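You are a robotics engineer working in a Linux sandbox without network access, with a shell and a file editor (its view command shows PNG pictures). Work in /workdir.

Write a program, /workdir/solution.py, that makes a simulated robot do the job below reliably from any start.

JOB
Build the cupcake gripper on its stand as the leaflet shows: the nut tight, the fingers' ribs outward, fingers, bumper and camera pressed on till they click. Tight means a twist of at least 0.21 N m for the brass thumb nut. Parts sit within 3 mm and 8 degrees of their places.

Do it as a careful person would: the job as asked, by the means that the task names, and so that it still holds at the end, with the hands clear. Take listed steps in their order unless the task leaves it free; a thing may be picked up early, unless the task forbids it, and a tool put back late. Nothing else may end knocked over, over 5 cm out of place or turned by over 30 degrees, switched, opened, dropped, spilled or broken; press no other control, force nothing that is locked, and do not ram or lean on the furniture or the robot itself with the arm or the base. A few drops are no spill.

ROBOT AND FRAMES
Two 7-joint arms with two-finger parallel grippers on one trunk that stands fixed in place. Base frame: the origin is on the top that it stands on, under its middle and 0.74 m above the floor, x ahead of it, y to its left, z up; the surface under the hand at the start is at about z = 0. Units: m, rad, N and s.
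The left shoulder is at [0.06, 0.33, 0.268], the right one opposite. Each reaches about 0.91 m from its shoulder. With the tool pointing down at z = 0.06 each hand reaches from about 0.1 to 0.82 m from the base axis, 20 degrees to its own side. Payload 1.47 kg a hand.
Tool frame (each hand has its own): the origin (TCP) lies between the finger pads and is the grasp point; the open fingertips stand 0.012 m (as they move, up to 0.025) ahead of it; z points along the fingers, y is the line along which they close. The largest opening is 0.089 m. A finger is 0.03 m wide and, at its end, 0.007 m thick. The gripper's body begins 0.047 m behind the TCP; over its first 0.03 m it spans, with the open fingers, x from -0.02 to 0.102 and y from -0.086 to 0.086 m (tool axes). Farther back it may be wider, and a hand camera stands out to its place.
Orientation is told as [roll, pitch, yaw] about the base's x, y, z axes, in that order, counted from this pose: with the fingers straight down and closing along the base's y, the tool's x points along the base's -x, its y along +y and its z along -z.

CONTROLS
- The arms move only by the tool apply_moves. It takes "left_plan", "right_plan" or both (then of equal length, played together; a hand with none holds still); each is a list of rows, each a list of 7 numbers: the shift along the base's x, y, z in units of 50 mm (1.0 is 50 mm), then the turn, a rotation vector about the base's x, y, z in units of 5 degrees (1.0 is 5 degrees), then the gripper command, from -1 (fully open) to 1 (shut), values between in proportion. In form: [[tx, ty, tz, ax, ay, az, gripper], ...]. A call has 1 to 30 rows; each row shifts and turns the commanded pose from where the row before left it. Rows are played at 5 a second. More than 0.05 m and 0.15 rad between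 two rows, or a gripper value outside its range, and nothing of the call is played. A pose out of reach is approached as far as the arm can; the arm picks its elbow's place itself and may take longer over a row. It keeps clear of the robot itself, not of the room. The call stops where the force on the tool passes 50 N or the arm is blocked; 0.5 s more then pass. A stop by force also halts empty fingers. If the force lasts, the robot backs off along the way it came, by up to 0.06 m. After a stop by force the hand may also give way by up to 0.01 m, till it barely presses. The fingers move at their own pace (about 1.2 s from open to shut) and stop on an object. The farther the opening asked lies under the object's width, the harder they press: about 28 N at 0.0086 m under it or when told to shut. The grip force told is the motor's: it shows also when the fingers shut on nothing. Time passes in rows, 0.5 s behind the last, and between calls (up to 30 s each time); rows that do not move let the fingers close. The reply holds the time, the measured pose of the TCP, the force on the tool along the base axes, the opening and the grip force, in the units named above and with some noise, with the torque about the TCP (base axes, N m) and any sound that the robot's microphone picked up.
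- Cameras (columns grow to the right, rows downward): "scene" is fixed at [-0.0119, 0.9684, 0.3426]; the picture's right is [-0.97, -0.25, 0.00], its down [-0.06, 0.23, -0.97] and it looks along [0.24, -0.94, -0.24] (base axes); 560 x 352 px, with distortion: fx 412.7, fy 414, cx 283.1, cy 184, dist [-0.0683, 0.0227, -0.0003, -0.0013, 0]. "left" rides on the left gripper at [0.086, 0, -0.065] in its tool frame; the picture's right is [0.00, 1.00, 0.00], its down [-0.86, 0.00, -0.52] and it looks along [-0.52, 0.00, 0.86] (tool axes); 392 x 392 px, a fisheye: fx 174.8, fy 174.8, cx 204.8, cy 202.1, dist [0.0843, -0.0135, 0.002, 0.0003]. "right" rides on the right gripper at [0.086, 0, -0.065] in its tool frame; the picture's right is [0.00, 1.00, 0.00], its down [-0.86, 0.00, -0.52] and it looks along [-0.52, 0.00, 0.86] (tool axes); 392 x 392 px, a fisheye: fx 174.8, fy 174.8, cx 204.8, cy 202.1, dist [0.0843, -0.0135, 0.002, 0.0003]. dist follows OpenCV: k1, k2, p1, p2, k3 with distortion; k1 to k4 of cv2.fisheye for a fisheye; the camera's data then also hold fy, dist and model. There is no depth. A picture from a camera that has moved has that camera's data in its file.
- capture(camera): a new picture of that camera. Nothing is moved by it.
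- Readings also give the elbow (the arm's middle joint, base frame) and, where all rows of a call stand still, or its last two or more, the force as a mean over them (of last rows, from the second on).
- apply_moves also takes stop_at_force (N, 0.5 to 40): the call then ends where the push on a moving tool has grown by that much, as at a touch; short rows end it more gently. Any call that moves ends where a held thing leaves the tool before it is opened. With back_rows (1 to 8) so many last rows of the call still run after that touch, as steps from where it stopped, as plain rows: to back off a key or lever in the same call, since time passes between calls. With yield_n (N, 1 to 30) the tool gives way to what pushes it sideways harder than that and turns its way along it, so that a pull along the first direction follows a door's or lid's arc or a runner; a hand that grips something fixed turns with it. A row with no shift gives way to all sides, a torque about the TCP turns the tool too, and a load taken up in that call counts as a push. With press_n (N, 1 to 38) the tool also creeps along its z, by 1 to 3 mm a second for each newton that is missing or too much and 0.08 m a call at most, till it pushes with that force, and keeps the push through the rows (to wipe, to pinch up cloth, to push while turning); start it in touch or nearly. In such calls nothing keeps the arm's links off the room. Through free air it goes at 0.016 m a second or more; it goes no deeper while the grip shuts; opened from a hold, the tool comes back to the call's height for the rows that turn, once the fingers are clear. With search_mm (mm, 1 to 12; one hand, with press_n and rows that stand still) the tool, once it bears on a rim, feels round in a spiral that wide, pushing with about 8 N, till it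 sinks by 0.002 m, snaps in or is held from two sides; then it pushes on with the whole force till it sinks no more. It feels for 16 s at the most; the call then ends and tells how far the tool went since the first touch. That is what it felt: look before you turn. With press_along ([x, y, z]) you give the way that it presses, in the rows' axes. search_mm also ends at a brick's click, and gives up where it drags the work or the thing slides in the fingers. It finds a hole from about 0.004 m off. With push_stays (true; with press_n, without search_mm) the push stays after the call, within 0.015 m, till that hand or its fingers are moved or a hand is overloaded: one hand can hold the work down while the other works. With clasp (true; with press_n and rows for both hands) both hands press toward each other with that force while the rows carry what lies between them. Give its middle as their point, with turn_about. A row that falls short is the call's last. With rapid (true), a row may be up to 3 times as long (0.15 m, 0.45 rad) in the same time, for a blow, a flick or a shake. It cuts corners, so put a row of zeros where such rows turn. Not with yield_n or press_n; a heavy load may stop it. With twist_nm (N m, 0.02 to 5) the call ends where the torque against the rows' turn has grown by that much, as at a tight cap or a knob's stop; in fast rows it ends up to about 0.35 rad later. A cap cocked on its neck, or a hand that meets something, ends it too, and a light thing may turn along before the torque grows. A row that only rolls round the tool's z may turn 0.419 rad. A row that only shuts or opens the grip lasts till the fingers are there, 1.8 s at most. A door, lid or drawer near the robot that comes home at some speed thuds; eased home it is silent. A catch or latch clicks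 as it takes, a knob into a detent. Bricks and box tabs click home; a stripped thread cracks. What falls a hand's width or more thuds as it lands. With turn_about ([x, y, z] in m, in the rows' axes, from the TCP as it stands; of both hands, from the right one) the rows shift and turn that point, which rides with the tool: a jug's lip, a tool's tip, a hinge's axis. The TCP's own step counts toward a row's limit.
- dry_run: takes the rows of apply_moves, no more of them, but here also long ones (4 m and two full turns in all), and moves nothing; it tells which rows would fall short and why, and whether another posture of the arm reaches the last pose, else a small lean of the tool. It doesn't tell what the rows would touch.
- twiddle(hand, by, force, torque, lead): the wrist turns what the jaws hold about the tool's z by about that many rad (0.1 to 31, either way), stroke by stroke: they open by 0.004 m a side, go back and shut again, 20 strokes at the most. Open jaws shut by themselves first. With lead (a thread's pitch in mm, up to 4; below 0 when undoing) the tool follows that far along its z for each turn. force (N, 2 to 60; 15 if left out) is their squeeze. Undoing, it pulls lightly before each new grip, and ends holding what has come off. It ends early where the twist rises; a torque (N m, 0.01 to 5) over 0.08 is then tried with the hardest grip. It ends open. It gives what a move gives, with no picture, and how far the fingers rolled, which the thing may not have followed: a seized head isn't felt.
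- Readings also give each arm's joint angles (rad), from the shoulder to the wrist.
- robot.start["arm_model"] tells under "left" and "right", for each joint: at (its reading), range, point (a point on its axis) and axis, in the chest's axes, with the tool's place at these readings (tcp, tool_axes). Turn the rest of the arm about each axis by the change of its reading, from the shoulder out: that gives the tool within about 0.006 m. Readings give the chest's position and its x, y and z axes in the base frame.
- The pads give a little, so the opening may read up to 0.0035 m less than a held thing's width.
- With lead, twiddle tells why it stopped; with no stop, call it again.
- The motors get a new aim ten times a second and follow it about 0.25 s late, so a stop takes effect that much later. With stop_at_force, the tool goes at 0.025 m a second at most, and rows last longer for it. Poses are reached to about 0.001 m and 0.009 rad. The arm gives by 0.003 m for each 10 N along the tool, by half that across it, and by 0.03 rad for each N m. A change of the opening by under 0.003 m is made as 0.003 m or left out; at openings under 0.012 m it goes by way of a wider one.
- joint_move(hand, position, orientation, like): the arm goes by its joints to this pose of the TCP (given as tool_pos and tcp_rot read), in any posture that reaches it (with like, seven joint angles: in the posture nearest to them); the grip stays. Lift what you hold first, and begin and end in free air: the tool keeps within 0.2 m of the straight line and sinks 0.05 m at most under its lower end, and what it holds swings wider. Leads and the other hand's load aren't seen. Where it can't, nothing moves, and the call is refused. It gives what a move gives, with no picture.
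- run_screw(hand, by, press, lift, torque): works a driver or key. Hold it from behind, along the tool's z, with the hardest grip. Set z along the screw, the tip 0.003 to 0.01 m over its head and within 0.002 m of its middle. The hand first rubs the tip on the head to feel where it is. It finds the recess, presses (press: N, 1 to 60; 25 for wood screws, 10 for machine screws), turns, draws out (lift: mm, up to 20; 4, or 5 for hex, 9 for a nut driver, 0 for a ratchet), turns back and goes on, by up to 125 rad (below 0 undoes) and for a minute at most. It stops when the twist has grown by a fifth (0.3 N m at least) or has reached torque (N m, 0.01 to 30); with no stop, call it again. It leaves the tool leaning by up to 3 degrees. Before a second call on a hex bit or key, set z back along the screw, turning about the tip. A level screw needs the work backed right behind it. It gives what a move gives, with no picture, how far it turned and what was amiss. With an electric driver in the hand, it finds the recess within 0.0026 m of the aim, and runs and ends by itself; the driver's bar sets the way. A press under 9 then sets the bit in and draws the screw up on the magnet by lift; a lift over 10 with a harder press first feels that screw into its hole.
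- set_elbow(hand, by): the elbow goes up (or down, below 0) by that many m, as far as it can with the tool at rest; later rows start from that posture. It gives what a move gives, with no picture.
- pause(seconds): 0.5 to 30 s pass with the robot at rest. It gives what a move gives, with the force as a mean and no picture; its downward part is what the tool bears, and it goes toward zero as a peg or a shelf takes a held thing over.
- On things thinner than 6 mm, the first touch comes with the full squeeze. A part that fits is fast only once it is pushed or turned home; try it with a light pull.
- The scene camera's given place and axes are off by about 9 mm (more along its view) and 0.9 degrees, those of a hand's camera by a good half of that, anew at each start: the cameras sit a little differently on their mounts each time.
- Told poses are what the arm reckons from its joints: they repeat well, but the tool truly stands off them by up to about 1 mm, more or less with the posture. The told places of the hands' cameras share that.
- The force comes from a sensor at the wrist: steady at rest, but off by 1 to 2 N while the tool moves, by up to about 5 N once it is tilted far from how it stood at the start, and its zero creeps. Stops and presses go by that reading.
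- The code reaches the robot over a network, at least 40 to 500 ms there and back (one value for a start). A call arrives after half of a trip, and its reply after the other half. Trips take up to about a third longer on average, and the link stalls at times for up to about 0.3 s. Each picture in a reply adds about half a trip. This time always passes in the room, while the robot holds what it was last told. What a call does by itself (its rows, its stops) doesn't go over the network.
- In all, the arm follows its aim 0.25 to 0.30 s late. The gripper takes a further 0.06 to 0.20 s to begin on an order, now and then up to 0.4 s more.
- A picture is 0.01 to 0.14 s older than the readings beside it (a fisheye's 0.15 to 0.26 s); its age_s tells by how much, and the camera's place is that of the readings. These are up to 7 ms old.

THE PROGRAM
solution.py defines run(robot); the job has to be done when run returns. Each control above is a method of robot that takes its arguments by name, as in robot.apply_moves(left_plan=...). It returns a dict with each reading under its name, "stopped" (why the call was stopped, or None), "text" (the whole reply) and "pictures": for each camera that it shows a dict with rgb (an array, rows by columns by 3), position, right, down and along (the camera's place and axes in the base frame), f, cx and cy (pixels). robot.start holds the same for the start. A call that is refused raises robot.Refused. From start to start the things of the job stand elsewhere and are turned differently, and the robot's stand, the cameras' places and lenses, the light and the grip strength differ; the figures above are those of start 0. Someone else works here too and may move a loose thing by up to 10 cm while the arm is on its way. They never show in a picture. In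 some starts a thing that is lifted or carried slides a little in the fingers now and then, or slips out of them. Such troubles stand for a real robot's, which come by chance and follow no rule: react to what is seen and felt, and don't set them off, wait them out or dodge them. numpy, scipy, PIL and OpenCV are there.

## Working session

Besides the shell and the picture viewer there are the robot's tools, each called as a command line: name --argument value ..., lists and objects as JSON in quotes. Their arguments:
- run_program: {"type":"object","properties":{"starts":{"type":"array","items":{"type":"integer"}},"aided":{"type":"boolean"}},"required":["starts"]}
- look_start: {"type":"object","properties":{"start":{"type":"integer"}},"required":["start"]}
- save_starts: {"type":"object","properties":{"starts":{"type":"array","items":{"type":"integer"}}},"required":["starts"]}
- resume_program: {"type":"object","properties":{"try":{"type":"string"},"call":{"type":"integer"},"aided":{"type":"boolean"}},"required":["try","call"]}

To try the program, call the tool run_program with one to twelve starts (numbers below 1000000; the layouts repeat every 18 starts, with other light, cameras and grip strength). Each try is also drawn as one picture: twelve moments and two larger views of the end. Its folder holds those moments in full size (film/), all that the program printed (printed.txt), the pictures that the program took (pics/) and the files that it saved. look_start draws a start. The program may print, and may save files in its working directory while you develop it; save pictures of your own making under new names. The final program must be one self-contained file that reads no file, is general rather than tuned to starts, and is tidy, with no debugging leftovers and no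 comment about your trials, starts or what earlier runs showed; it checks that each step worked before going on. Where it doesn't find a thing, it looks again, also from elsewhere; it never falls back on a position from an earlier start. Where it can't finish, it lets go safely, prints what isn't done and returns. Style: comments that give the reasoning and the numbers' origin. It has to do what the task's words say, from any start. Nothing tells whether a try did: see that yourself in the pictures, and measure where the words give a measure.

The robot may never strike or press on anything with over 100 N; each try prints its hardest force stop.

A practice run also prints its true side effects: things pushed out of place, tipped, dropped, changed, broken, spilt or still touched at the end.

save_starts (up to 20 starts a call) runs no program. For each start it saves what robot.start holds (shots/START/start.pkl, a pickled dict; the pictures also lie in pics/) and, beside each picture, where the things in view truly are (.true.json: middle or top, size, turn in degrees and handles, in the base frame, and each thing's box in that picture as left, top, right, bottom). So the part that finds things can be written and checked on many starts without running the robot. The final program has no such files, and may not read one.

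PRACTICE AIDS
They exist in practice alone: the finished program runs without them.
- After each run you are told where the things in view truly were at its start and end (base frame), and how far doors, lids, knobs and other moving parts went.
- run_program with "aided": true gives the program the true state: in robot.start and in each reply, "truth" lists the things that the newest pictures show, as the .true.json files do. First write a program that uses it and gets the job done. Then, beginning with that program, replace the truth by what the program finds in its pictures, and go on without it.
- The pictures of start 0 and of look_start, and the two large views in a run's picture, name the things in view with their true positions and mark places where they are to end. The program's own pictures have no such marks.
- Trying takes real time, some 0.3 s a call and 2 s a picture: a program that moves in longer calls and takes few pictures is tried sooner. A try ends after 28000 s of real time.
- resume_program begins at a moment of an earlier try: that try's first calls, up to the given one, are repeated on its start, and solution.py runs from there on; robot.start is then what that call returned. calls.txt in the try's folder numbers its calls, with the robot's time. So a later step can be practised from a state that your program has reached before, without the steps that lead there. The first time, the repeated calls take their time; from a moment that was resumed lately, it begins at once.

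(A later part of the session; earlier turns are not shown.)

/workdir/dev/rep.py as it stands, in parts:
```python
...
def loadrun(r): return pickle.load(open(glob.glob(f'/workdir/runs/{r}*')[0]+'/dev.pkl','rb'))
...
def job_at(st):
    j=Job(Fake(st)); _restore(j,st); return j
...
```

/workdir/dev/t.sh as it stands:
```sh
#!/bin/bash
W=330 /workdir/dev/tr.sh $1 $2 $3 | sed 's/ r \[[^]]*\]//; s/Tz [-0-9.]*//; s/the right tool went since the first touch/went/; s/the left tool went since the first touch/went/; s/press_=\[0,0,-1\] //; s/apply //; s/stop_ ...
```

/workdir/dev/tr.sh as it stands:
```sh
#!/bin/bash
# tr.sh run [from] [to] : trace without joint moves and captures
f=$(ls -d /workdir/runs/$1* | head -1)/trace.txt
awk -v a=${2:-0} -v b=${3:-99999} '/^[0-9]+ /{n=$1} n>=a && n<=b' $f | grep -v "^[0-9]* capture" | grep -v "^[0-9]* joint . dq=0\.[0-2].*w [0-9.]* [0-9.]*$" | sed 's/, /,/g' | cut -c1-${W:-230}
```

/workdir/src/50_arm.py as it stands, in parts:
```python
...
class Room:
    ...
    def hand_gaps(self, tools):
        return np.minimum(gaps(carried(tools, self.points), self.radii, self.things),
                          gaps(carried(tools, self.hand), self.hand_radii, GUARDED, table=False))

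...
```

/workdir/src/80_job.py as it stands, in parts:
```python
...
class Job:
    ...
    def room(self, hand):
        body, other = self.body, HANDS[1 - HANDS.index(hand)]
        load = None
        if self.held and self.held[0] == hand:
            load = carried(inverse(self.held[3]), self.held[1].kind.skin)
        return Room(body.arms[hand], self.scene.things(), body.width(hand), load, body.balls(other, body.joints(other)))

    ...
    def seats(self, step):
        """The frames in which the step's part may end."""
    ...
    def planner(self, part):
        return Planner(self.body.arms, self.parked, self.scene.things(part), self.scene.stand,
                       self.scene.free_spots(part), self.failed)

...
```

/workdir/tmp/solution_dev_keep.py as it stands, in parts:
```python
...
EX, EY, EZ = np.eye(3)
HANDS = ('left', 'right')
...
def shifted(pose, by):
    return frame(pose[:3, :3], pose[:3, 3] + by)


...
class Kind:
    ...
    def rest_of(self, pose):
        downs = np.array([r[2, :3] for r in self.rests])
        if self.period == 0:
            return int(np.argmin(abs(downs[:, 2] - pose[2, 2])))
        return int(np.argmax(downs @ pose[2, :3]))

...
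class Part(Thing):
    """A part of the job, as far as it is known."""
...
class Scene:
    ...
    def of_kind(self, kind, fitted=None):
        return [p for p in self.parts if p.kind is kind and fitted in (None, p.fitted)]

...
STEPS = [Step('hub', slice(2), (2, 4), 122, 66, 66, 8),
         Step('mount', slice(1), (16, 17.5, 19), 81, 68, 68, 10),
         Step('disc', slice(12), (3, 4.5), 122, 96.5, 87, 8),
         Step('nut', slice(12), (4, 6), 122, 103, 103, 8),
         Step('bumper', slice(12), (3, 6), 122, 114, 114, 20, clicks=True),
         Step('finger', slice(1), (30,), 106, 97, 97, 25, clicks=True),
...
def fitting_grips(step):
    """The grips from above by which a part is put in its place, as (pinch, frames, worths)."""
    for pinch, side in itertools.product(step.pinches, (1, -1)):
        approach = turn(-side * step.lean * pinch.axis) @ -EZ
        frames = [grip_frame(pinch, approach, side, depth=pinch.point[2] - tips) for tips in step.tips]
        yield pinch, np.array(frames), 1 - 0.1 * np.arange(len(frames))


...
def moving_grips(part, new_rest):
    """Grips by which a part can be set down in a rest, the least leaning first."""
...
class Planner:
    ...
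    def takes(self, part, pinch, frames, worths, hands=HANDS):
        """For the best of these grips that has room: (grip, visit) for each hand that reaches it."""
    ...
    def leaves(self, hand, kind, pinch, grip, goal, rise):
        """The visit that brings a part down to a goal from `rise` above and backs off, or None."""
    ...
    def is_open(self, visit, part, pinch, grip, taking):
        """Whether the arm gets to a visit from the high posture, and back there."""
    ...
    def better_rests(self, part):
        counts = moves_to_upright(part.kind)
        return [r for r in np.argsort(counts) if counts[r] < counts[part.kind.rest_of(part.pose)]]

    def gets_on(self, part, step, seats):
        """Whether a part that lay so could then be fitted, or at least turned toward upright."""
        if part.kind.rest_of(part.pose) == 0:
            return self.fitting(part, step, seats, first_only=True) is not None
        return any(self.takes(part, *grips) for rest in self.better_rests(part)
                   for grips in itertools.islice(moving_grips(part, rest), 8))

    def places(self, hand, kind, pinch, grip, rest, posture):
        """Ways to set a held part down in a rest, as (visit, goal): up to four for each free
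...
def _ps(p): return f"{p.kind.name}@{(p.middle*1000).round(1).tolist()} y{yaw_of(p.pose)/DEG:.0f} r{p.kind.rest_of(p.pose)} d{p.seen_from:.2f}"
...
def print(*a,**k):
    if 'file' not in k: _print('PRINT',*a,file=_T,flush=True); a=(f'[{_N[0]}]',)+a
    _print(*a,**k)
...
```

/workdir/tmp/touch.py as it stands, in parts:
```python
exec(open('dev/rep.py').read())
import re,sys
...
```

run_program --starts '[19,20,22,23,24,25,26,27,28,32]' --aided true

```text
start 19: the program ran to its end; ended at 1409 s after 679 calls; force stops 0; side effects: none; picture: runs/020_start19/film.png
truly, at the start (base frame, m): orange cross hub middle [0.39, 0.084, 0.008], turned 6.0 degrees; white finger mount middle [0.297, 0.208, 0.02], turned 164.0 degrees; white finger mount middle [0.111, 0.196, 0.019], turned -23.0 degrees; white finger mount middle [0.138, 0.065, 0.019], turned -90.0 degrees; white finger mount middle [0.341, -0.189, 0.019], turned 126.0 degrees; red clamp disc middle [0.183, -0.14, 0.005], turned 10.0 degrees; brass thumb nut middle [0.278, -0.353, 0.008], turned -50.0 degrees; green palm bumper middle [0.363, -0.363, 0.009], turned 161.0 degrees; black camera middle [0.479, -0.053, 0.012], turned 155.0 degrees; blue finger middle [0.221, -0.002, 0.011], turned 57.0 degrees; blue finger middle [0.331, -0.255, 0.011], turned 74.0 degrees; blue finger middle [0.209, -0.489, 0.011], turned -79.0 degrees; blue finger middle [0.429, -0.388, 0.011], turned 157.0 degrees; cupcake gripper leaflet middle [0.603, -0.077, 0.133], turned -91.0 degrees; parts board middle [0.25, 0.155, 0.008], turned -90.0 degrees
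truly, at the end (base frame, m): orange cross hub middle [0.34, -0.08, 0.074], turned 0.0 degrees; white finger mount middle [0.298, -0.08, 0.087], turned 179.0 degrees; white finger mount middle [0.34, -0.121, 0.087], turned -91.0 degrees; white finger mount middle [0.34, -0.039, 0.087], turned 90.0 degrees; red clamp disc middle [0.34, -0.08, 0.091], turned 21.0 degrees; brass thumb nut middle [0.34, -0.08, 0.104], turned -71.0 degrees; green palm bumper middle [0.34, -0.08, 0.123], turned -155.0 degrees; black camera middle [0.284, -0.136, 0.062], turned 61.0 degrees; blue finger middle [0.34, -0.122, 0.136], turned -91.0 degrees; blue finger middle [0.381, -0.081, 0.136], turned 0.0 degrees; blue finger middle [0.34, -0.038, 0.136], turned 90.0 degrees; blue finger middle [0.297, -0.08, 0.136], turned 179.0 degrees
[132] Trying again: the hub is not where it was.
[345] Trying again: the hand touched something on its way in.
[674] The gripper is built.
[679] calls 679 pics 100 cpu 104

start 20: the program ran to its end; ended at 1169 s after 569 calls; force stops 0; side effects: none; picture: runs/020_start20/film.png
truly, at the start (base frame, m): orange cross hub middle [0.431, 0.274, 0.008], turned 174.0 degrees; white finger mount middle [0.167, 0.207, 0.019], turned 114.0 degrees; white finger mount middle [0.143, 0.018, 0.019], turned 32.0 degrees; white finger mount middle [0.36, -0.123, 0.019], turned -173.0 degrees; white finger mount middle [0.396, 0.146, 0.019], turned 39.0 degrees; red clamp disc middle [0.273, -0.138, 0.005], turned 85.0 degrees; brass thumb nut middle [0.418, -0.353, 0.008], turned 144.0 degrees; green palm bumper middle [0.371, -0.175, 0.009], turned -104.0 degrees; black camera middle [0.396, -0.47, 0.012], turned -48.0 degrees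; blue finger middle [0.186, -0.277, 0.011], turned 52.0 degrees; blue finger middle [0.365, -0.257, 0.011], turned -151.0 degrees; blue finger middle [0.458, -0.02, 0.011], turned -20.0 degrees; blue finger middle [0.125, -0.16, 0.011], turned 117.0 degrees; cupcake gripper leaflet middle [0.607, -0.035, 0.133], turned -91.0 degrees
truly, at the end (base frame, m): orange cross hub middle [0.34, -0.03, 0.074], turned -179.0 degrees; white finger mount middle [0.298, -0.031, 0.087], turned -179.0 degrees; white finger mount middle [0.34, 0.011, 0.087], turned 90.0 degrees; white finger mount middle [0.34, -0.072, 0.087], turned -89.0 degrees; white finger mount middle [0.382, -0.029, 0.087], turned 0.0 degrees; red clamp disc middle [0.34, -0.03, 0.091], turned 129.0 degrees; brass thumb nut middle [0.34, -0.03, 0.104], turned 153.0 degrees; green palm bumper middle [0.34, -0.03, 0.123], turned -88.0 degrees; black camera middle [0.284, -0.086, 0.062], turned 109.0 degrees; blue finger middle [0.34, 0.012, 0.136], turned 91.0 degrees; blue finger middle [0.297, -0.031, 0.136], turned -180.0 degrees; blue finger middle [0.34, -0.073, 0.136], turned -90.0 degrees; blue finger middle [0.382, -0.029, 0.136], turned 1.0 degrees
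[563] The gripper is built.
[569] calls 569 pics 79 cpu 62

start 22: the program ran to its end; ended at 1070 s after 521 calls; force stops 0; side effects: none; picture: runs/020_start22/film.png
truly, at the start (base frame, m): orange cross hub middle [0.401, 0.194, 0.008], turned -44.0 degrees; white finger mount middle [0.172, 0.146, 0.019], turned -104.0 degrees; white finger mount middle [0.125, -0.099, 0.019], turned -177.0 degrees; white finger mount middle [0.25, -0.139, 0.019], turned 116.0 degrees; white finger mount middle [0.439, -0.052, 0.019], turned 137.0 degrees; red clamp disc middle [0.23, -0.235, 0.005], turned 85.0 degrees; brass thumb nut middle [0.299, -0.232, 0.008], turned 50.0 degrees; green palm bumper middle [0.513, -0.437, 0.009], turned -125.0 degrees; black camera middle [0.377, -0.362, 0.012], turned 138.0 degrees; blue finger middle [0.21, -0.379, 0.011], turned 107.0 degrees; blue finger middle [0.474, -0.326, 0.011], turned 35.0 degrees; blue finger middle [0.212, -0.475, 0.011], turned -153.0 degrees; blue finger middle [0.416, -0.474, 0.011], turned -86.0 degrees; cupcake gripper leaflet middle [0.609, -0.05, 0.133], turned -92.0 degrees; parts board middle [0.25, 0.155, 0.008], turned -90.0 degrees
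truly, at the end (base frame, m): orange cross hub middle [0.34, -0.08, 0.074], turned -89.0 degrees; white finger mount middle [0.382, -0.078, 0.087], turned 1.0 degrees; white finger mount middle [0.299, -0.08, 0.087], turned -179.0 degrees; white finger mount middle [0.34, -0.038, 0.087], turned 91.0 degrees; red clamp disc middle [0.34, -0.08, 0.091], turned 103.0 degrees; brass thumb nut middle [0.34, -0.08, 0.104], turned 25.0 degrees; green palm bumper middle [0.34, -0.08, 0.123], turned -77.0 degrees; black camera middle [0.377, -0.362, 0.012], turned 138.0 degrees; blue finger middle [0.383, -0.078, 0.136], turned 1.0 degrees; blue finger middle [0.474, -0.326, 0.011], turned 35.0 degrees; blue finger middle [0.298, -0.081, 0.136], turned -178.0 degrees; blue finger middle [0.342, -0.122, 0.136], turned -88.0 degrees
[436] Trying again: the finger is not where it was.
[518] Not finished: no finger was found that a hand can take.
[521] calls 521 pics 82 cpu 83

start 23: the program ran to its end; ended at 1128 s after 561 calls; force stops 0; side effects: none; picture: runs/020_start23/film.png
truly, at the start (base frame, m): orange cross hub middle [0.391, 0.173, 0.008], turned -110.0 degrees; white finger mount middle [0.195, 0.255, 0.019], turned 90.0 degrees; white finger mount middle [0.379, 0.344, 0.019], turned -176.0 degrees; white finger mount middle [0.279, 0.402, 0.019], turned 118.0 degrees; white finger mount middle [0.432, -0.152, 0.019], turned -23.0 degrees; red clamp disc middle [0.292, -0.162, 0.005], turned -158.0 degrees; brass thumb nut middle [0.174, -0.251, 0.008], turned -18.0 degrees; green palm bumper middle [0.267, -0.293, 0.009], turned -175.0 degrees; black camera middle [0.256, -0.386, 0.012], turned -140.0 degrees; blue finger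 middle [0.089, -0.14, 0.011], turned 44.0 degrees; blue finger middle [0.4, -0.34, 0.011], turned -90.0 degrees; blue finger middle [0.177, -0.05, 0.011], turned -43.0 degrees; blue finger middle [0.412, -0.443, 0.011], turned -103.0 degrees; parts board middle [0.25, 0.205, 0.008], turned -90.0 degrees; cupcake gripper leaflet middle [0.599, -0.034, 0.133], turned -89.0 degrees
truly, at the end (base frame, m): orange cross hub middle [0.34, -0.03, 0.074], turned -93.0 degrees; white finger mount middle [0.343, 0.012, 0.087], turned 88.0 degrees; white finger mount middle [0.298, -0.028, 0.087], turned 177.0 degrees; white finger mount middle [0.339, -0.072, 0.087], turned -93.0 degrees; red clamp disc middle [0.34, -0.03, 0.091], turned -145.0 degrees; brass thumb nut middle [0.34, -0.03, 0.104], turned -18.0 degrees; green palm bumper middle [0.34, -0.03, 0.123], turned -161.0 degrees; black camera middle [0.284, -0.086, 0.062], turned 77.0 degrees; blue finger middle [0.339, -0.072, 0.136], turned -92.0 degrees; blue finger middle [0.343, 0.013, 0.136], turned 87.0 degrees; blue finger middle [0.383, -0.032, 0.136], turned -3.0 degrees; blue finger middle [0.297, -0.028, 0.136], turned 177.0 degrees
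[47] Trying again: the hand touched something on its way in.
[137] Trying again: the mount is not where it was.
[162] Trying again: the mount is not where it was.
[175] Trying again: the mount has slid by 14 mm in the jaws.
[251] Trying again: the arm fell short.
[554] The gripper is built.
[559] calls 559 pics 81 cpu 67

start 24: the program ran to its end; ended at 1439 s after 663 calls; force stops 0; side effects: none; picture: runs/020_start24/film.png
truly, at the start (base frame, m): orange cross hub middle [0.317, 0.178, 0.008], turned 91.0 degrees; white finger mount middle [0.382, 0.295, 0.019], turned -121.0 degrees; white finger mount middle [0.201, -0.044, 0.019], turned -112.0 degrees; white finger mount middle [0.191, -0.276, 0.019], turned -40.0 degrees; white finger mount middle [0.089, 0.055, 0.019], turned 19.0 degrees; red clamp disc middle [0.292, -0.295, 0.005], turned 0.0 degrees; brass thumb nut middle [0.27, -0.194, 0.008], turned -84.0 degrees; green palm bumper middle [0.396, 0.011, 0.009], turned 50.0 degrees; black camera middle [0.163, -0.334, 0.012], turned -5.0 degrees; blue finger middle [0.294, 0.01, 0.011], turned 92.0 degrees; blue finger middle [0.084, -0.079, 0.011], turned 140.0 degrees; blue finger middle [0.396, -0.286, 0.011], turned -67.0 degrees; blue finger middle [0.386, -0.398, 0.011], turned -134.0 degrees; cupcake gripper leaflet middle [0.559, -0.08, 0.133], turned -90.0 degrees
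truly, at the end (base frame, m): orange cross hub middle [0.29, -0.08, 0.074], turned 87.0 degrees; white finger mount middle [0.248, -0.077, 0.087], turned 177.0 degrees; white finger mount middle [0.332, -0.081, 0.087], turned -3.0 degrees; white finger mount middle [0.292, -0.038, 0.087], turned 87.0 degrees; white finger mount middle [0.288, -0.121, 0.087], turned -90.0 degrees; red clamp disc middle [0.29, -0.08, 0.091], turned 20.0 degrees; brass thumb nut middle [0.29, -0.08, 0.104], turned -109.0 degrees; green palm bumper middle [0.29, -0.08, 0.123], turned 5.0 degrees; black camera middle [0.163, -0.334, 0.012], turned -5.0 degrees; blue finger middle [0.288, 0.01, 0.011], turned 92.0 degrees; blue finger middle [0.084, -0.079, 0.011], turned 140.0 degrees; blue finger middle [0.396, -0.286, 0.011], turned -67.0 degrees; blue finger middle [0.386, -0.398, 0.011], turned -134.0 degrees
[139] Trying again: the arm fell short.
[149] Trying again: the arm fell short.
[202] Trying again: there is less room at the mount than it seemed.
[356] Trying again: the jaws shut to 66.4 mm on the finger.
[373] Trying again: the jaws shut to 66.1 mm on the finger.
[392] Trying again: the jaws shut to 66.4 mm on the finger.
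[416] Trying again: the jaws shut to 64.8 mm on the finger.
[436] Trying again: the jaws shut to 65.5 mm on the finger.
[456] Trying again: the jaws shut to 64.8 mm on the finger.
[475] Trying again: the jaws shut to 66.4 mm on the finger.
[497] Trying again: the jaws shut to 66.1 mm on the finger.
[519] Trying again: the jaws shut to 66.4 mm on the finger.
[539] Trying again: the jaws shut to 64.1 mm on the finger.
[558] Trying again: the jaws shut to 66.4 mm on the finger.
[580] Trying again: the jaws shut to 64.8 mm on the finger.
[601] Trying again: the jaws shut to 65.5 mm on the finger.
[619] Trying again: the jaws shut to 66.1 mm on the finger.
[638] Trying again: the jaws shut to 65.5 mm on the finger.
[659] Trying again: the jaws shut to 66.1 mm on the finger.
[659] Not finished: the finger would not go into its place.
[663] calls 663 pics 93 cpu 119

start 25: the program ran to its end; ended at 1470 s after 619 calls; force stops 0; side effects: none; picture: runs/020_start25/film.png
truly, at the start (base frame, m): orange cross hub middle [0.731, -0.082, 0.008], turned 177.0 degrees; white finger mount middle [0.874, -0.057, 0.019], turned 133.0 degrees; white finger mount middle [0.664, 0.115, 0.019], turned -169.0 degrees; white finger mount middle [0.616, 0.053, 0.019], turned 16.0 degrees; white finger mount middle [0.588, 0.158, 0.019], turned -153.0 degrees; red clamp disc middle [0.419, 0.008, 0.005], turned 18.0 degrees; brass thumb nut middle [0.36, 0.133, 0.008], turned -32.0 degrees; green palm bumper middle [0.231, 0.116, 0.009], turned 93.0 degrees; black camera middle [0.54, 0.051, 0.012], turned -2.0 degrees; blue finger middle [0.569, -0.139, 0.011], turned -84.0 degrees; blue finger middle [0.493, 0.102, 0.011], turned -119.0 degrees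; blue finger middle [0.271, -0.202, 0.011], turned 47.0 degrees; blue finger middle [0.469, -0.123, 0.011], turned -174.0 degrees; cupcake gripper leaflet middle [0.623, -0.301, 0.133], turned 180.0 degrees
truly, at the end (base frame, m): orange cross hub middle [0.57, -0.04, 0.074], turned -179.0 degrees; white finger mount middle [0.571, -0.082, 0.087], turned -89.0 degrees; white finger mount middle [0.528, -0.041, 0.087], turned -179.0 degrees; white finger mount middle [0.611, -0.039, 0.087], turned 1.0 degrees; white finger mount middle [0.569, 0.001, 0.087], turned 91.0 degrees; red clamp disc middle [0.57, -0.04, 0.091], turned 4.0 degrees; brass thumb nut middle [0.57, -0.04, 0.104], turned -82.0 degrees; green palm bumper middle [0.57, -0.04, 0.123], turned 48.0 degrees; black camera middle [0.514, 0.016, 0.062], turned 115.0 degrees; blue finger middle [0.612, -0.039, 0.136], turned 1.0 degrees; blue finger middle [0.569, 0.002, 0.136], turned 92.0 degrees; blue finger middle [0.527, -0.041, 0.136], turned -178.0 degrees; blue finger middle [0.571, -0.083, 0.136], turned -88.0 degrees
[46] Trying again: the hub is not where it was.
[147] Trying again: the mount is not where it was.
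[203] Trying again: the mount is not where it was.
[372] Trying again: the finger is not where it was.
[537] Trying again: there is less room at the camera than it seemed.
[610] The gripper is built.
[616] calls 616 pics 83 cpu 86

start 26: the program ran to its end; ended at 1251 s after 531 calls; force stops 0; side effects: none; picture: runs/020_start26/film.png
truly, at the start (base frame, m): orange cross hub middle [0.366, 0.316, 0.008], turned 178.0 degrees; white finger mount middle [0.073, 0.132, 0.019], turned -53.0 degrees; white finger mount middle [0.15, 0.468, 0.019], turned 101.0 degrees; white finger mount middle [0.222, -0.015, 0.019], turned -172.0 degrees; white finger mount middle [0.243, 0.09, 0.019], turned 20.0 degrees; red clamp disc middle [0.178, -0.134, 0.005], turned -101.0 degrees; brass thumb nut middle [0.407, -0.382, 0.008], turned 25.0 degrees; green palm bumper middle [0.248, -0.308, 0.009], turned -167.0 degrees; black camera middle [0.088, -0.117, 0.012], turned -69.0 degrees; blue finger middle [0.302, -0.187, 0.011], turned 121.0 degrees; blue finger middle [0.38, -0.277, 0.011], turned -26.0 degrees; blue finger middle [0.339, -0.069, 0.011], turned -70.0 degrees; blue finger middle [0.467, -0.189, 0.011], turned 23.0 degrees; cupcake gripper leaflet middle [0.609, 0.07, 0.133], turned -90.0 degrees; parts board middle [0.25, 0.305, 0.008], turned -90.0 degrees
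truly, at the end (base frame, m): orange cross hub middle [0.34, 0.07, 0.074], turned 178.0 degrees; white finger mount middle [0.298, 0.072, 0.087], turned -180.0 degrees; white finger mount middle [0.342, 0.111, 0.087], turned 87.0 degrees; white finger mount middle [0.338, 0.028, 0.087], turned -92.0 degrees; white finger mount middle [0.381, 0.069, 0.087], turned -2.0 degrees; red clamp disc middle [0.34, 0.07, 0.091], turned -56.0 degrees; brass thumb nut middle [0.34, 0.07, 0.104], turned 59.0 degrees; green palm bumper middle [0.34, 0.07, 0.123], turned -152.0 degrees; black camera middle [0.284, 0.014, 0.062], turned 17.0 degrees; blue finger middle [0.382, 0.069, 0.136], turned -2.0 degrees; blue finger middle [0.298, 0.072, 0.136], turned 178.0 degrees; blue finger middle [0.338, 0.028, 0.136], turned -93.0 degrees; blue finger middle [0.342, 0.112, 0.136], turned 88.0 degrees
[525] The gripper is built.
[530] calls 530 pics 76 cpu 63

start 27: the program ran to its end; ended at 1399 s after 680 calls; force stops 0; side effects: none; picture: runs/020_start27/film.png
truly, at the start (base frame, m): orange cross hub middle [0.199, 0.186, 0.008], turned -43.0 degrees; white finger mount middle [0.128, -0.112, 0.019], turned 130.0 degrees; white finger mount middle [0.091, 0.15, 0.019], turned 161.0 degrees; white finger mount middle [0.039, -0.151, 0.019], turned 113.0 degrees; white finger mount middle [0.26, 0.079, 0.019], turned 101.0 degrees; red clamp disc middle [0.266, -0.226, 0.005], turned -180.0 degrees; brass thumb nut middle [0.398, 0.035, 0.008], turned 6.0 degrees; green palm bumper middle [0.443, -0.355, 0.009], turned 12.0 degrees; black camera middle [0.383, -0.289, 0.012], turned 21.0 degrees; blue finger middle [0.212, -0.122, 0.011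], turned -146.0 degrees; blue finger middle [0.36, -0.155, 0.011], turned 124.0 degrees; blue finger middle [0.426, -0.08, 0.011], turned 129.0 degrees; blue finger middle [0.527, -0.206, 0.011], turned 116.0 degrees; cupcake gripper leaflet middle [0.487, 0.162, 0.133], turned -45.0 degrees
truly, at the end (base frame, m): orange cross hub middle [0.297, -0.029, 0.074], turned -44.0 degrees; white finger mount middle [0.267, 0.0, 0.087], turned 136.0 degrees; white finger mount middle [0.269, -0.059, 0.087], turned -134.0 degrees; white finger mount middle [0.327, -0.058, 0.087], turned -44.0 degrees; white finger mount middle [0.326, 0.001, 0.087], turned 46.0 degrees; red clamp disc middle [0.297, -0.028, 0.091], turned 180.0 degrees; brass thumb nut middle [0.297, -0.028, 0.104], turned 1.0 degrees; green palm bumper middle [0.297, -0.028, 0.123], turned 72.0 degrees; black camera middle [0.297, -0.107, 0.062], turned -90.0 degrees; blue finger middle [0.328, -0.058, 0.136], turned -44.0 degrees; blue finger middle [0.267, 0.0, 0.136], turned 136.0 degrees; blue finger middle [0.268, -0.059, 0.136], turned -134.0 degrees; blue finger middle [0.327, 0.002, 0.136], turned 45.0 degrees
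[50] Trying again: the hub is not where it was.
[52] Trying again: the hub is not where it was.
[74] Trying again: the mount is not where it was.
[87] Trying again: the mount has slid by 5 mm in the jaws.
[185] Trying again: the mount is not where it was.
[569] Trying again: the finger is no longer held as it was.
[674] The gripper is built.
[680] calls 680 pics 95 cpu 88

start 28: the program ran to its end; ended at 1107 s after 581 calls; force stops 0; side effects: none; picture: runs/020_start28/film.png
truly, at the start (base frame, m): orange cross hub middle [0.73, -0.107, 0.008], turned 162.0 degrees; white finger mount middle [0.675, 0.125, 0.019], turned 172.0 degrees; white finger mount middle [0.9, -0.154, 0.019], turned 87.0 degrees; white finger mount middle [0.46, -0.061, 0.019], turned 77.0 degrees; white finger mount middle [0.818, 0.188, 0.019], turned -7.0 degrees; red clamp disc middle [0.19, -0.291, 0.005], turned 53.0 degrees; brass thumb nut middle [0.382, 0.079, 0.008], turned 57.0 degrees; green palm bumper middle [0.334, -0.143, 0.009], turned 175.0 degrees; black camera middle [0.341, -0.059, 0.012], turned -174.0 degrees; blue finger middle [0.502, 0.236, 0.011], turned -59.0 degrees; blue finger middle [0.143, -0.07, 0.011], turned 17.0 degrees; blue finger middle [0.233, -0.017, 0.011], turned 35.0 degrees; blue finger middle [0.396, -0.036, 0.011], turned -177.0 degrees; cupcake gripper leaflet middle [0.572, -0.312, 0.133], turned -180.0 degrees
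truly, at the end (base frame, m): orange cross hub middle [0.57, -0.04, 0.074], turned 180.0 degrees; white finger mount middle [0.571, 0.002, 0.087], turned 90.0 degrees; white finger mount middle [0.612, -0.04, 0.087], turned -1.0 degrees; white finger mount middle [0.529, -0.04, 0.087], turned -180.0 degrees; white finger mount middle [0.571, -0.081, 0.087], turned -90.0 degrees; red clamp disc middle [0.57, -0.04, 0.091], turned 99.0 degrees; brass thumb nut middle [0.57, -0.04, 0.104], turned -2.0 degrees; green palm bumper middle [0.57, -0.04, 0.123], turned -170.0 degrees; black camera middle [0.514, 0.016, 0.062], turned 44.0 degrees; blue finger middle [0.613, -0.04, 0.136], turned 0.0 degrees; blue finger middle [0.528, -0.04, 0.136], turned 180.0 degrees; blue finger middle [0.571, -0.082, 0.136], turned -91.0 degrees; blue finger middle [0.571, 0.003, 0.136], turned 90.0 degrees
[138] Trying again: the mount is not where it was.
[464] Trying again: the finger is not where it was.
[574] The gripper is built.
[581] calls 581 pics 83 cpu 75

start 32: the program ran to its end; ended at 1197 s after 577 calls; force stops 0; side effects: none; picture: runs/020_start32/film.png
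truly, at the start (base frame, m): orange cross hub middle [0.391, 0.194, 0.008], turned 143.0 degrees; white finger mount middle [0.094, 0.015, 0.019], turned 59.0 degrees; white finger mount middle [0.173, 0.157, 0.019], turned -53.0 degrees; white finger mount middle [0.156, -0.024, 0.019], turned 95.0 degrees; white finger mount middle [0.233, -0.088, 0.019], turned 134.0 degrees; red clamp disc middle [0.259, -0.255, 0.005], turned -26.0 degrees; brass thumb nut middle [0.379, -0.537, 0.008], turned 56.0 degrees; green palm bumper middle [0.443, -0.355, 0.009], turned -137.0 degrees; black camera middle [0.122, -0.098, 0.012], turned 88.0 degrees; blue finger middle [0.45, -0.201, 0.011], turned 0.0 degrees; blue finger middle [0.143, -0.223, 0.011], turned -27.0 degrees; blue finger middle [0.449, -0.106, 0.011], turned 156.0 degrees; blue finger middle [0.357, -0.301, 0.011], turned -124.0 degrees; cupcake gripper leaflet middle [0.605, -0.101, 0.133], turned -87.0 degrees; parts board middle [0.25, 0.105, 0.008], turned -90.0 degrees
truly, at the end (base frame, m): orange cross hub middle [0.34, -0.13, 0.074], turned 87.0 degrees; white finger mount middle [0.338, -0.172, 0.087], turned -91.0 degrees; white finger mount middle [0.299, -0.128, 0.087], turned 177.0 degrees; white finger mount middle [0.342, -0.089, 0.087], turned 87.0 degrees; red clamp disc middle [0.34, -0.13, 0.091], turned -10.0 degrees; brass thumb nut middle [0.34, -0.13, 0.104], turned 95.0 degrees; green palm bumper middle [0.34, -0.13, 0.123], turned -89.0 degrees; black camera middle [0.284, -0.186, 0.062], turned 45.0 degrees; blue finger middle [0.342, -0.088, 0.136], turned 86.0 degrees; blue finger middle [0.298, -0.128, 0.136], turned 177.0 degrees; blue finger middle [0.382, -0.133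, 0.136], turned -3.0 degrees; blue finger middle [0.338, -0.172, 0.136], turned -93.0 degrees
[99] Trying again: the mount is not where it was.
[160] Trying again: the mount is not where it was.
[318] Trying again: the right arm stopped on its way: stopped (right hand): the held thing left the tool; the commanded pose is now the measured one.
[412] Trying again: the right arm stopped on its way: stopped in row 4 (right hand): the held thing left the tool; the commanded pose is now the measured one.
[571] The gripper is built.
[576] calls 576 pics 84 cpu 76
```

```bash
cd /workdir && export OMP_NUM_THREADS=1 && for s in 19 20 22 23 24 25 26 27 28 32; do echo -n "$s: "; grep INSPECT runs/020_start$s/trace.txt | sed 's/INSPECT \(.\)[a-z]* \(...\).* hub hub@.* y\([-0-9]*\) r0.*yaw\([-0-9]*\)\.0.*/\1\2 \3 \4/' | awk '{o=($3+360+45)%90-45; m=($2+360+45)%90-45; printf "%s:%d(%d) ",$1,o,m}'; echo; done; dev/t.sh 020_start24 350 357; grep -n "~ finger\|+ new finger\|lost" runs/020_start22/trace.txt | tail -8 | cut -c1-150; dev/t.sh 020_start22 505 520 | grep -v "^[0-9]"
```

```text
19: Thub:-1(-1) Tmou:-1(-2) Tmou:-1(-2) Tmou:-1(-1) Tmou:0(-1) Tdis:0(-1) Tnut:0(-1) Tnut:0(-1) Tbum:0(0) Tfin:0(0) Tfin:0(0) Tfin:0(-1) Tfin:0(-1) Tcam:0(-5) 
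20: Thub:0(0) Tmou:0(0) Tmou:0(1) Tmou:0(0) Tmou:1(0) Tdis:1(1) Tnut:1(1) Tnut:1(1) Tbum:1(0) Tfin:1(1) Tfin:1(1) Tfin:1(1) Tfin:1(1) Tcam:1(0) 
22: Thub:1(1) Tmou:1(1) Tmou:1(1) Tmou:1(1) Tmou:1(1) Tdis:1(1) Tnut:1(2) Tnut:1(1) Tbum:1(1) Tfin:1(2) Tfin:1(1) Tfin:1(1) 
23: Thub:1(1) Tmou:-3(-2) Tmou:-3(-3) Tmou:-4(-3) Tmou:-3(-3) Tdis:-3(-3) Tnut:-3(-3) Tnut:-3(-3) Tbum:-3(-3) Tfin:-3(-2) Tfin:-3(-3) Tfin:-3(-3) Tfin:-3(-3) Tcam:-3(-6) 
24: Thub:0(0) Tmou:0(1) Tmou:0(1) Tmou:-3(-3) Tmou:-3(-3) Tdis:-3(-3) Tnut:-3(-2) Tnut:-3(-3) Tbum:-3(-2) 
25: Thub:0(0) Tmou:1(0) Tmou:1(1) Tmou:1(1) Tmou:1(2) Tdis:1(1) Tnut:1(1) Tnut:1(1) Tbum:1(1) Tfin:1(1) Tfin:1(2) Tfin:1(1) Tfin:1(1) Tcam:1(2) 
26: Thub:0(0) Tmou:0(0) Tmou:-1(-1) Tmou:-3(-3) Tmou:-2(-3) Tdis:-2(-3) Tnut:-2(-2) Tnut:-2(-3) Tbum:-2(-3) Tfin:-2(-2) Tfin:-2(-2) Tfin:-2(-2) Tfin:-2(-2) Tcam:-2(-3) 
27: Thub:-45(-45) Tmou:-45(-45) Tmou:-45(-45) Tmou:-45(-44) Tmou:-44(-44) Tdis:-44(-44) Tnut:-44(-44) Tnut:-44(-44) Tbum:-44(-44) Tfin:-44(-44) Tfin:-44(-44) Tfin:-44(-45) Tfin:-44(-44) Tcam:-44(-45) 
28: Thub:0(0) Tmou:-1(-1) Tmou:-1(-2) Tmou:-1(0) Tmou:0(0) Tdis:0(0) Tnut:0(0) Tnut:0(0) Tbum:0(0) Tfin:0(0) Tfin:0(-1) Tfin:0(0) Tfin:0(-1) Tcam:0(1) 
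32: Thub:0(0) Tmou:0(0) Tmou:0(0) Tmou:0(0) Tmou:-3(-3) Tdis:-3(-4) Tnut:-3(-3) Tnut:-3(-4) Tbum:-3(-3) Tfin:-3(-3) Tfin:-3(-3) Tfin:-3(-3) Tfin:-3(-3) Tcam:-3(-6) 
    ~ finger@[295.5,10.5,11.2] y93 r2 d0.20 by 1.1  truth[-1.5,-0.5,-0.2] yaw92.0 tilt92
351 r s5 n=5 d=[-0.0,-9.0,-47.7] p [296.9,11.0,43.0] F [-0.3,0.4,0.0]  w 88.7 0.0
352 r s5 n=5 d=[-0.4,-1.8,-11.7] p [296.9,9.5,31.6] F [0.0,0.6,-0.1]  w 88.7 0.2
353 r n=3 p [296.8,9.7,32.4] F [1.5,1.5,2.4]  w 66.4 6.0
354 r n=3 p [295.9,9.1,31.6] F [-0.1,0.7,0.0]  w 88.7 0.1
355 r n=5 d=[1.9,10.6,58.7] p [298.2,20.2,90.6] F [0.1,0.6,-0.4]  w 88.7 0.2
PRINT Trying again: the jaws shut to 66.4 mm on the finger.
STATE 356 finger
CHOSE finger@[295.6,10.0,11.2] y92 r2 d0.20 left pinch3 lean10 open89 cost2.0/0.1 final=False goal[342.6,138.5,12.3] cpu53
550:    ~ finger@[211.7, -474.9, 11.2] y-152 r2 d0.17 by 5.9  truth[0.3, -0.1, -0.2] yaw-153.0 tilt92
557:    ~ finger@[474.2, -327.3, 11.2] y34 r2 d0.20 by 0.6  truth[-0.2, 1.3, -0.2] yaw35.0 tilt92
565:    ~ finger@[211.7, -475.1, 11.2] y-152 r2 d0.17 by 0.4  truth[0.3, 0.1, -0.2] yaw-153.0 tilt92
581:    ~ finger@[402.4, 121.5, 11.2] y-60 r2 d0.18 by 1.9  truth[-0.4, -0.5, -0.2] yaw-60.0 tilt92
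595:    ~ finger@[401.0, 120.9, 11.2] y-60 r2 d0.16 by 1.7  truth[1.0, 0.1, -0.2] yaw-60.0 tilt92
611:    ~ finger@[398.0, 178.9, 38.5] y-57 r0 d0.16 by 3.3  truth[2.0, 0.1, 0.5] yaw-60.0 tilt0
624:    ~ finger@[400.5, 179.1, 38.5] y-61 r0 d0.15 by 3.6  truth[-0.5, -0.1, 0.5] yaw-60.0 tilt0
649:    ~ finger@[473.9, -327.0, 11.2] y34 r2 d0.20 by 1.3  truth[0.1, 1.0, -0.2] yaw35.0 tilt92
    HELD finger@[297.0,-80.7,152.5] y-178 r0 d0.00 tilt0  truth[0.0,-0.3,-0.5] yaw-178.0 tilt1
INSPECT True finger@[297.3,-80.7,135.5] y-179 r0 d0.15 [0.98 0.81]  truth[0.7,-0.3,0.5] yaw-178.0 tilt0 hub hub@[339.6,-79.6,73.5] y1 r0 d0.15  truth[0.4,-0.4,0.5] yaw-89
STATE 512 finger
    ~ finger@[473.9,-327.0,11.2] y34 r2 d0.20 by 1.3  truth[0.1,1.0,-0.2] yaw35.0 tilt92
PRINT Not finished: no finger was found that a hand can take.
```

```bash
cd /workdir && export OMP_NUM_THREADS=1 && cat > tmp/nomove.py <<'E'
exec(open('dev/rep.py').read())
import sys
D=loadrun(sys.argv[1]); j=job_at(D['end'] if sys.argv[2]=='end' else D['states'][int(sys.argv[2])]); name=sys.argv[3]
step=[s for s in STEPS if s.kind.name==name][0]; print('failed',len(j.failed),[ (h,T[:3,3].round(3)) for h,T in j.failed])
print([_ps(p) for p in j.scene.parts if not p.fitted])
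for part in j.scene.of_kind(step.kind,False):
    P=j.planner(part); seats=j.seats(step); print(_ps(part),'spots',[s[:2].round(2).tolist() for s in P.spots],'seats',[s[:2,3].round(3).tolist() for s in seats][:4])
    for rest in P.better_rests(part)+[part.kind.rest_of(part.pose)]:
        n=0; tk=[]
        for pinch,frames,worths in moving_grips(part,rest):
            n+=1
            for grip,take in P.takes(part,pinch,frames,worths): tk.append((pinch,grip,take))
        op=[t for t in tk if P.is_open(t[2],part,t[0],t[1],True)]
        print(' rest',rest,'grips',n,'takes',len(tk),'open',len(op))
        for pinch,grip,take in op[:int(sys.argv[4]) if len(sys.argv)>4 else 3]:
            pl=list(P.places(take.hand,part.kind,pinch,grip,rest,take.last)); print('   ',take.hand,part.kind.pinches.index(pinch),'places',len(pl),'gets on',sum(P.gets_on(Part(part.kind,g,0),step,seats) for _,g in pl))
    if name in('finger','mount'):
      for pinch,frames,worths in fitting_grips(step):
        for seat in seats:
          for h in HANDS:
            goal=shifted(seat,(step.depth-step.seat)*EZ); v=P.leaves(h,part.kind,pinch,frames[0],goal,step.rim-step.depth+0.04); print('  seat',h,v and round(v.cost,1),P.room(h,pinch.reads).hand_gaps((goal@frames[0])[None]).round(4))
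E
python3 tmp/nomove.py 020_start22 end finger
```

```text
failed 0 []
['camera@[454.0, -311.4, 12.0] y-175 r1 d0.29', 'camera@[376.7, -362.9, 12.0] y132 r1 d0.16', 'finger@[474.3, -327.2, 11.2] y33 r2 d1.00']
finger@[474.3, -327.2, 11.2] y33 r2 d1.00 spots [[0.24, -0.28], [0.4, 0.12], [0.16, -0.18], [0.16, -0.08], [0.34, -0.24], [0.42, 0.28]] seats [[0.338, -0.035]]
 rest 0 grips 7 takes 0 open 0
 rest 2 grips 66 takes 0 open 0
  seat left 0.1 [0.012]
  seat right 0.2 [0.012]
  seat left 0.3 [0.012]
  seat right 0.1 [0.012]
```

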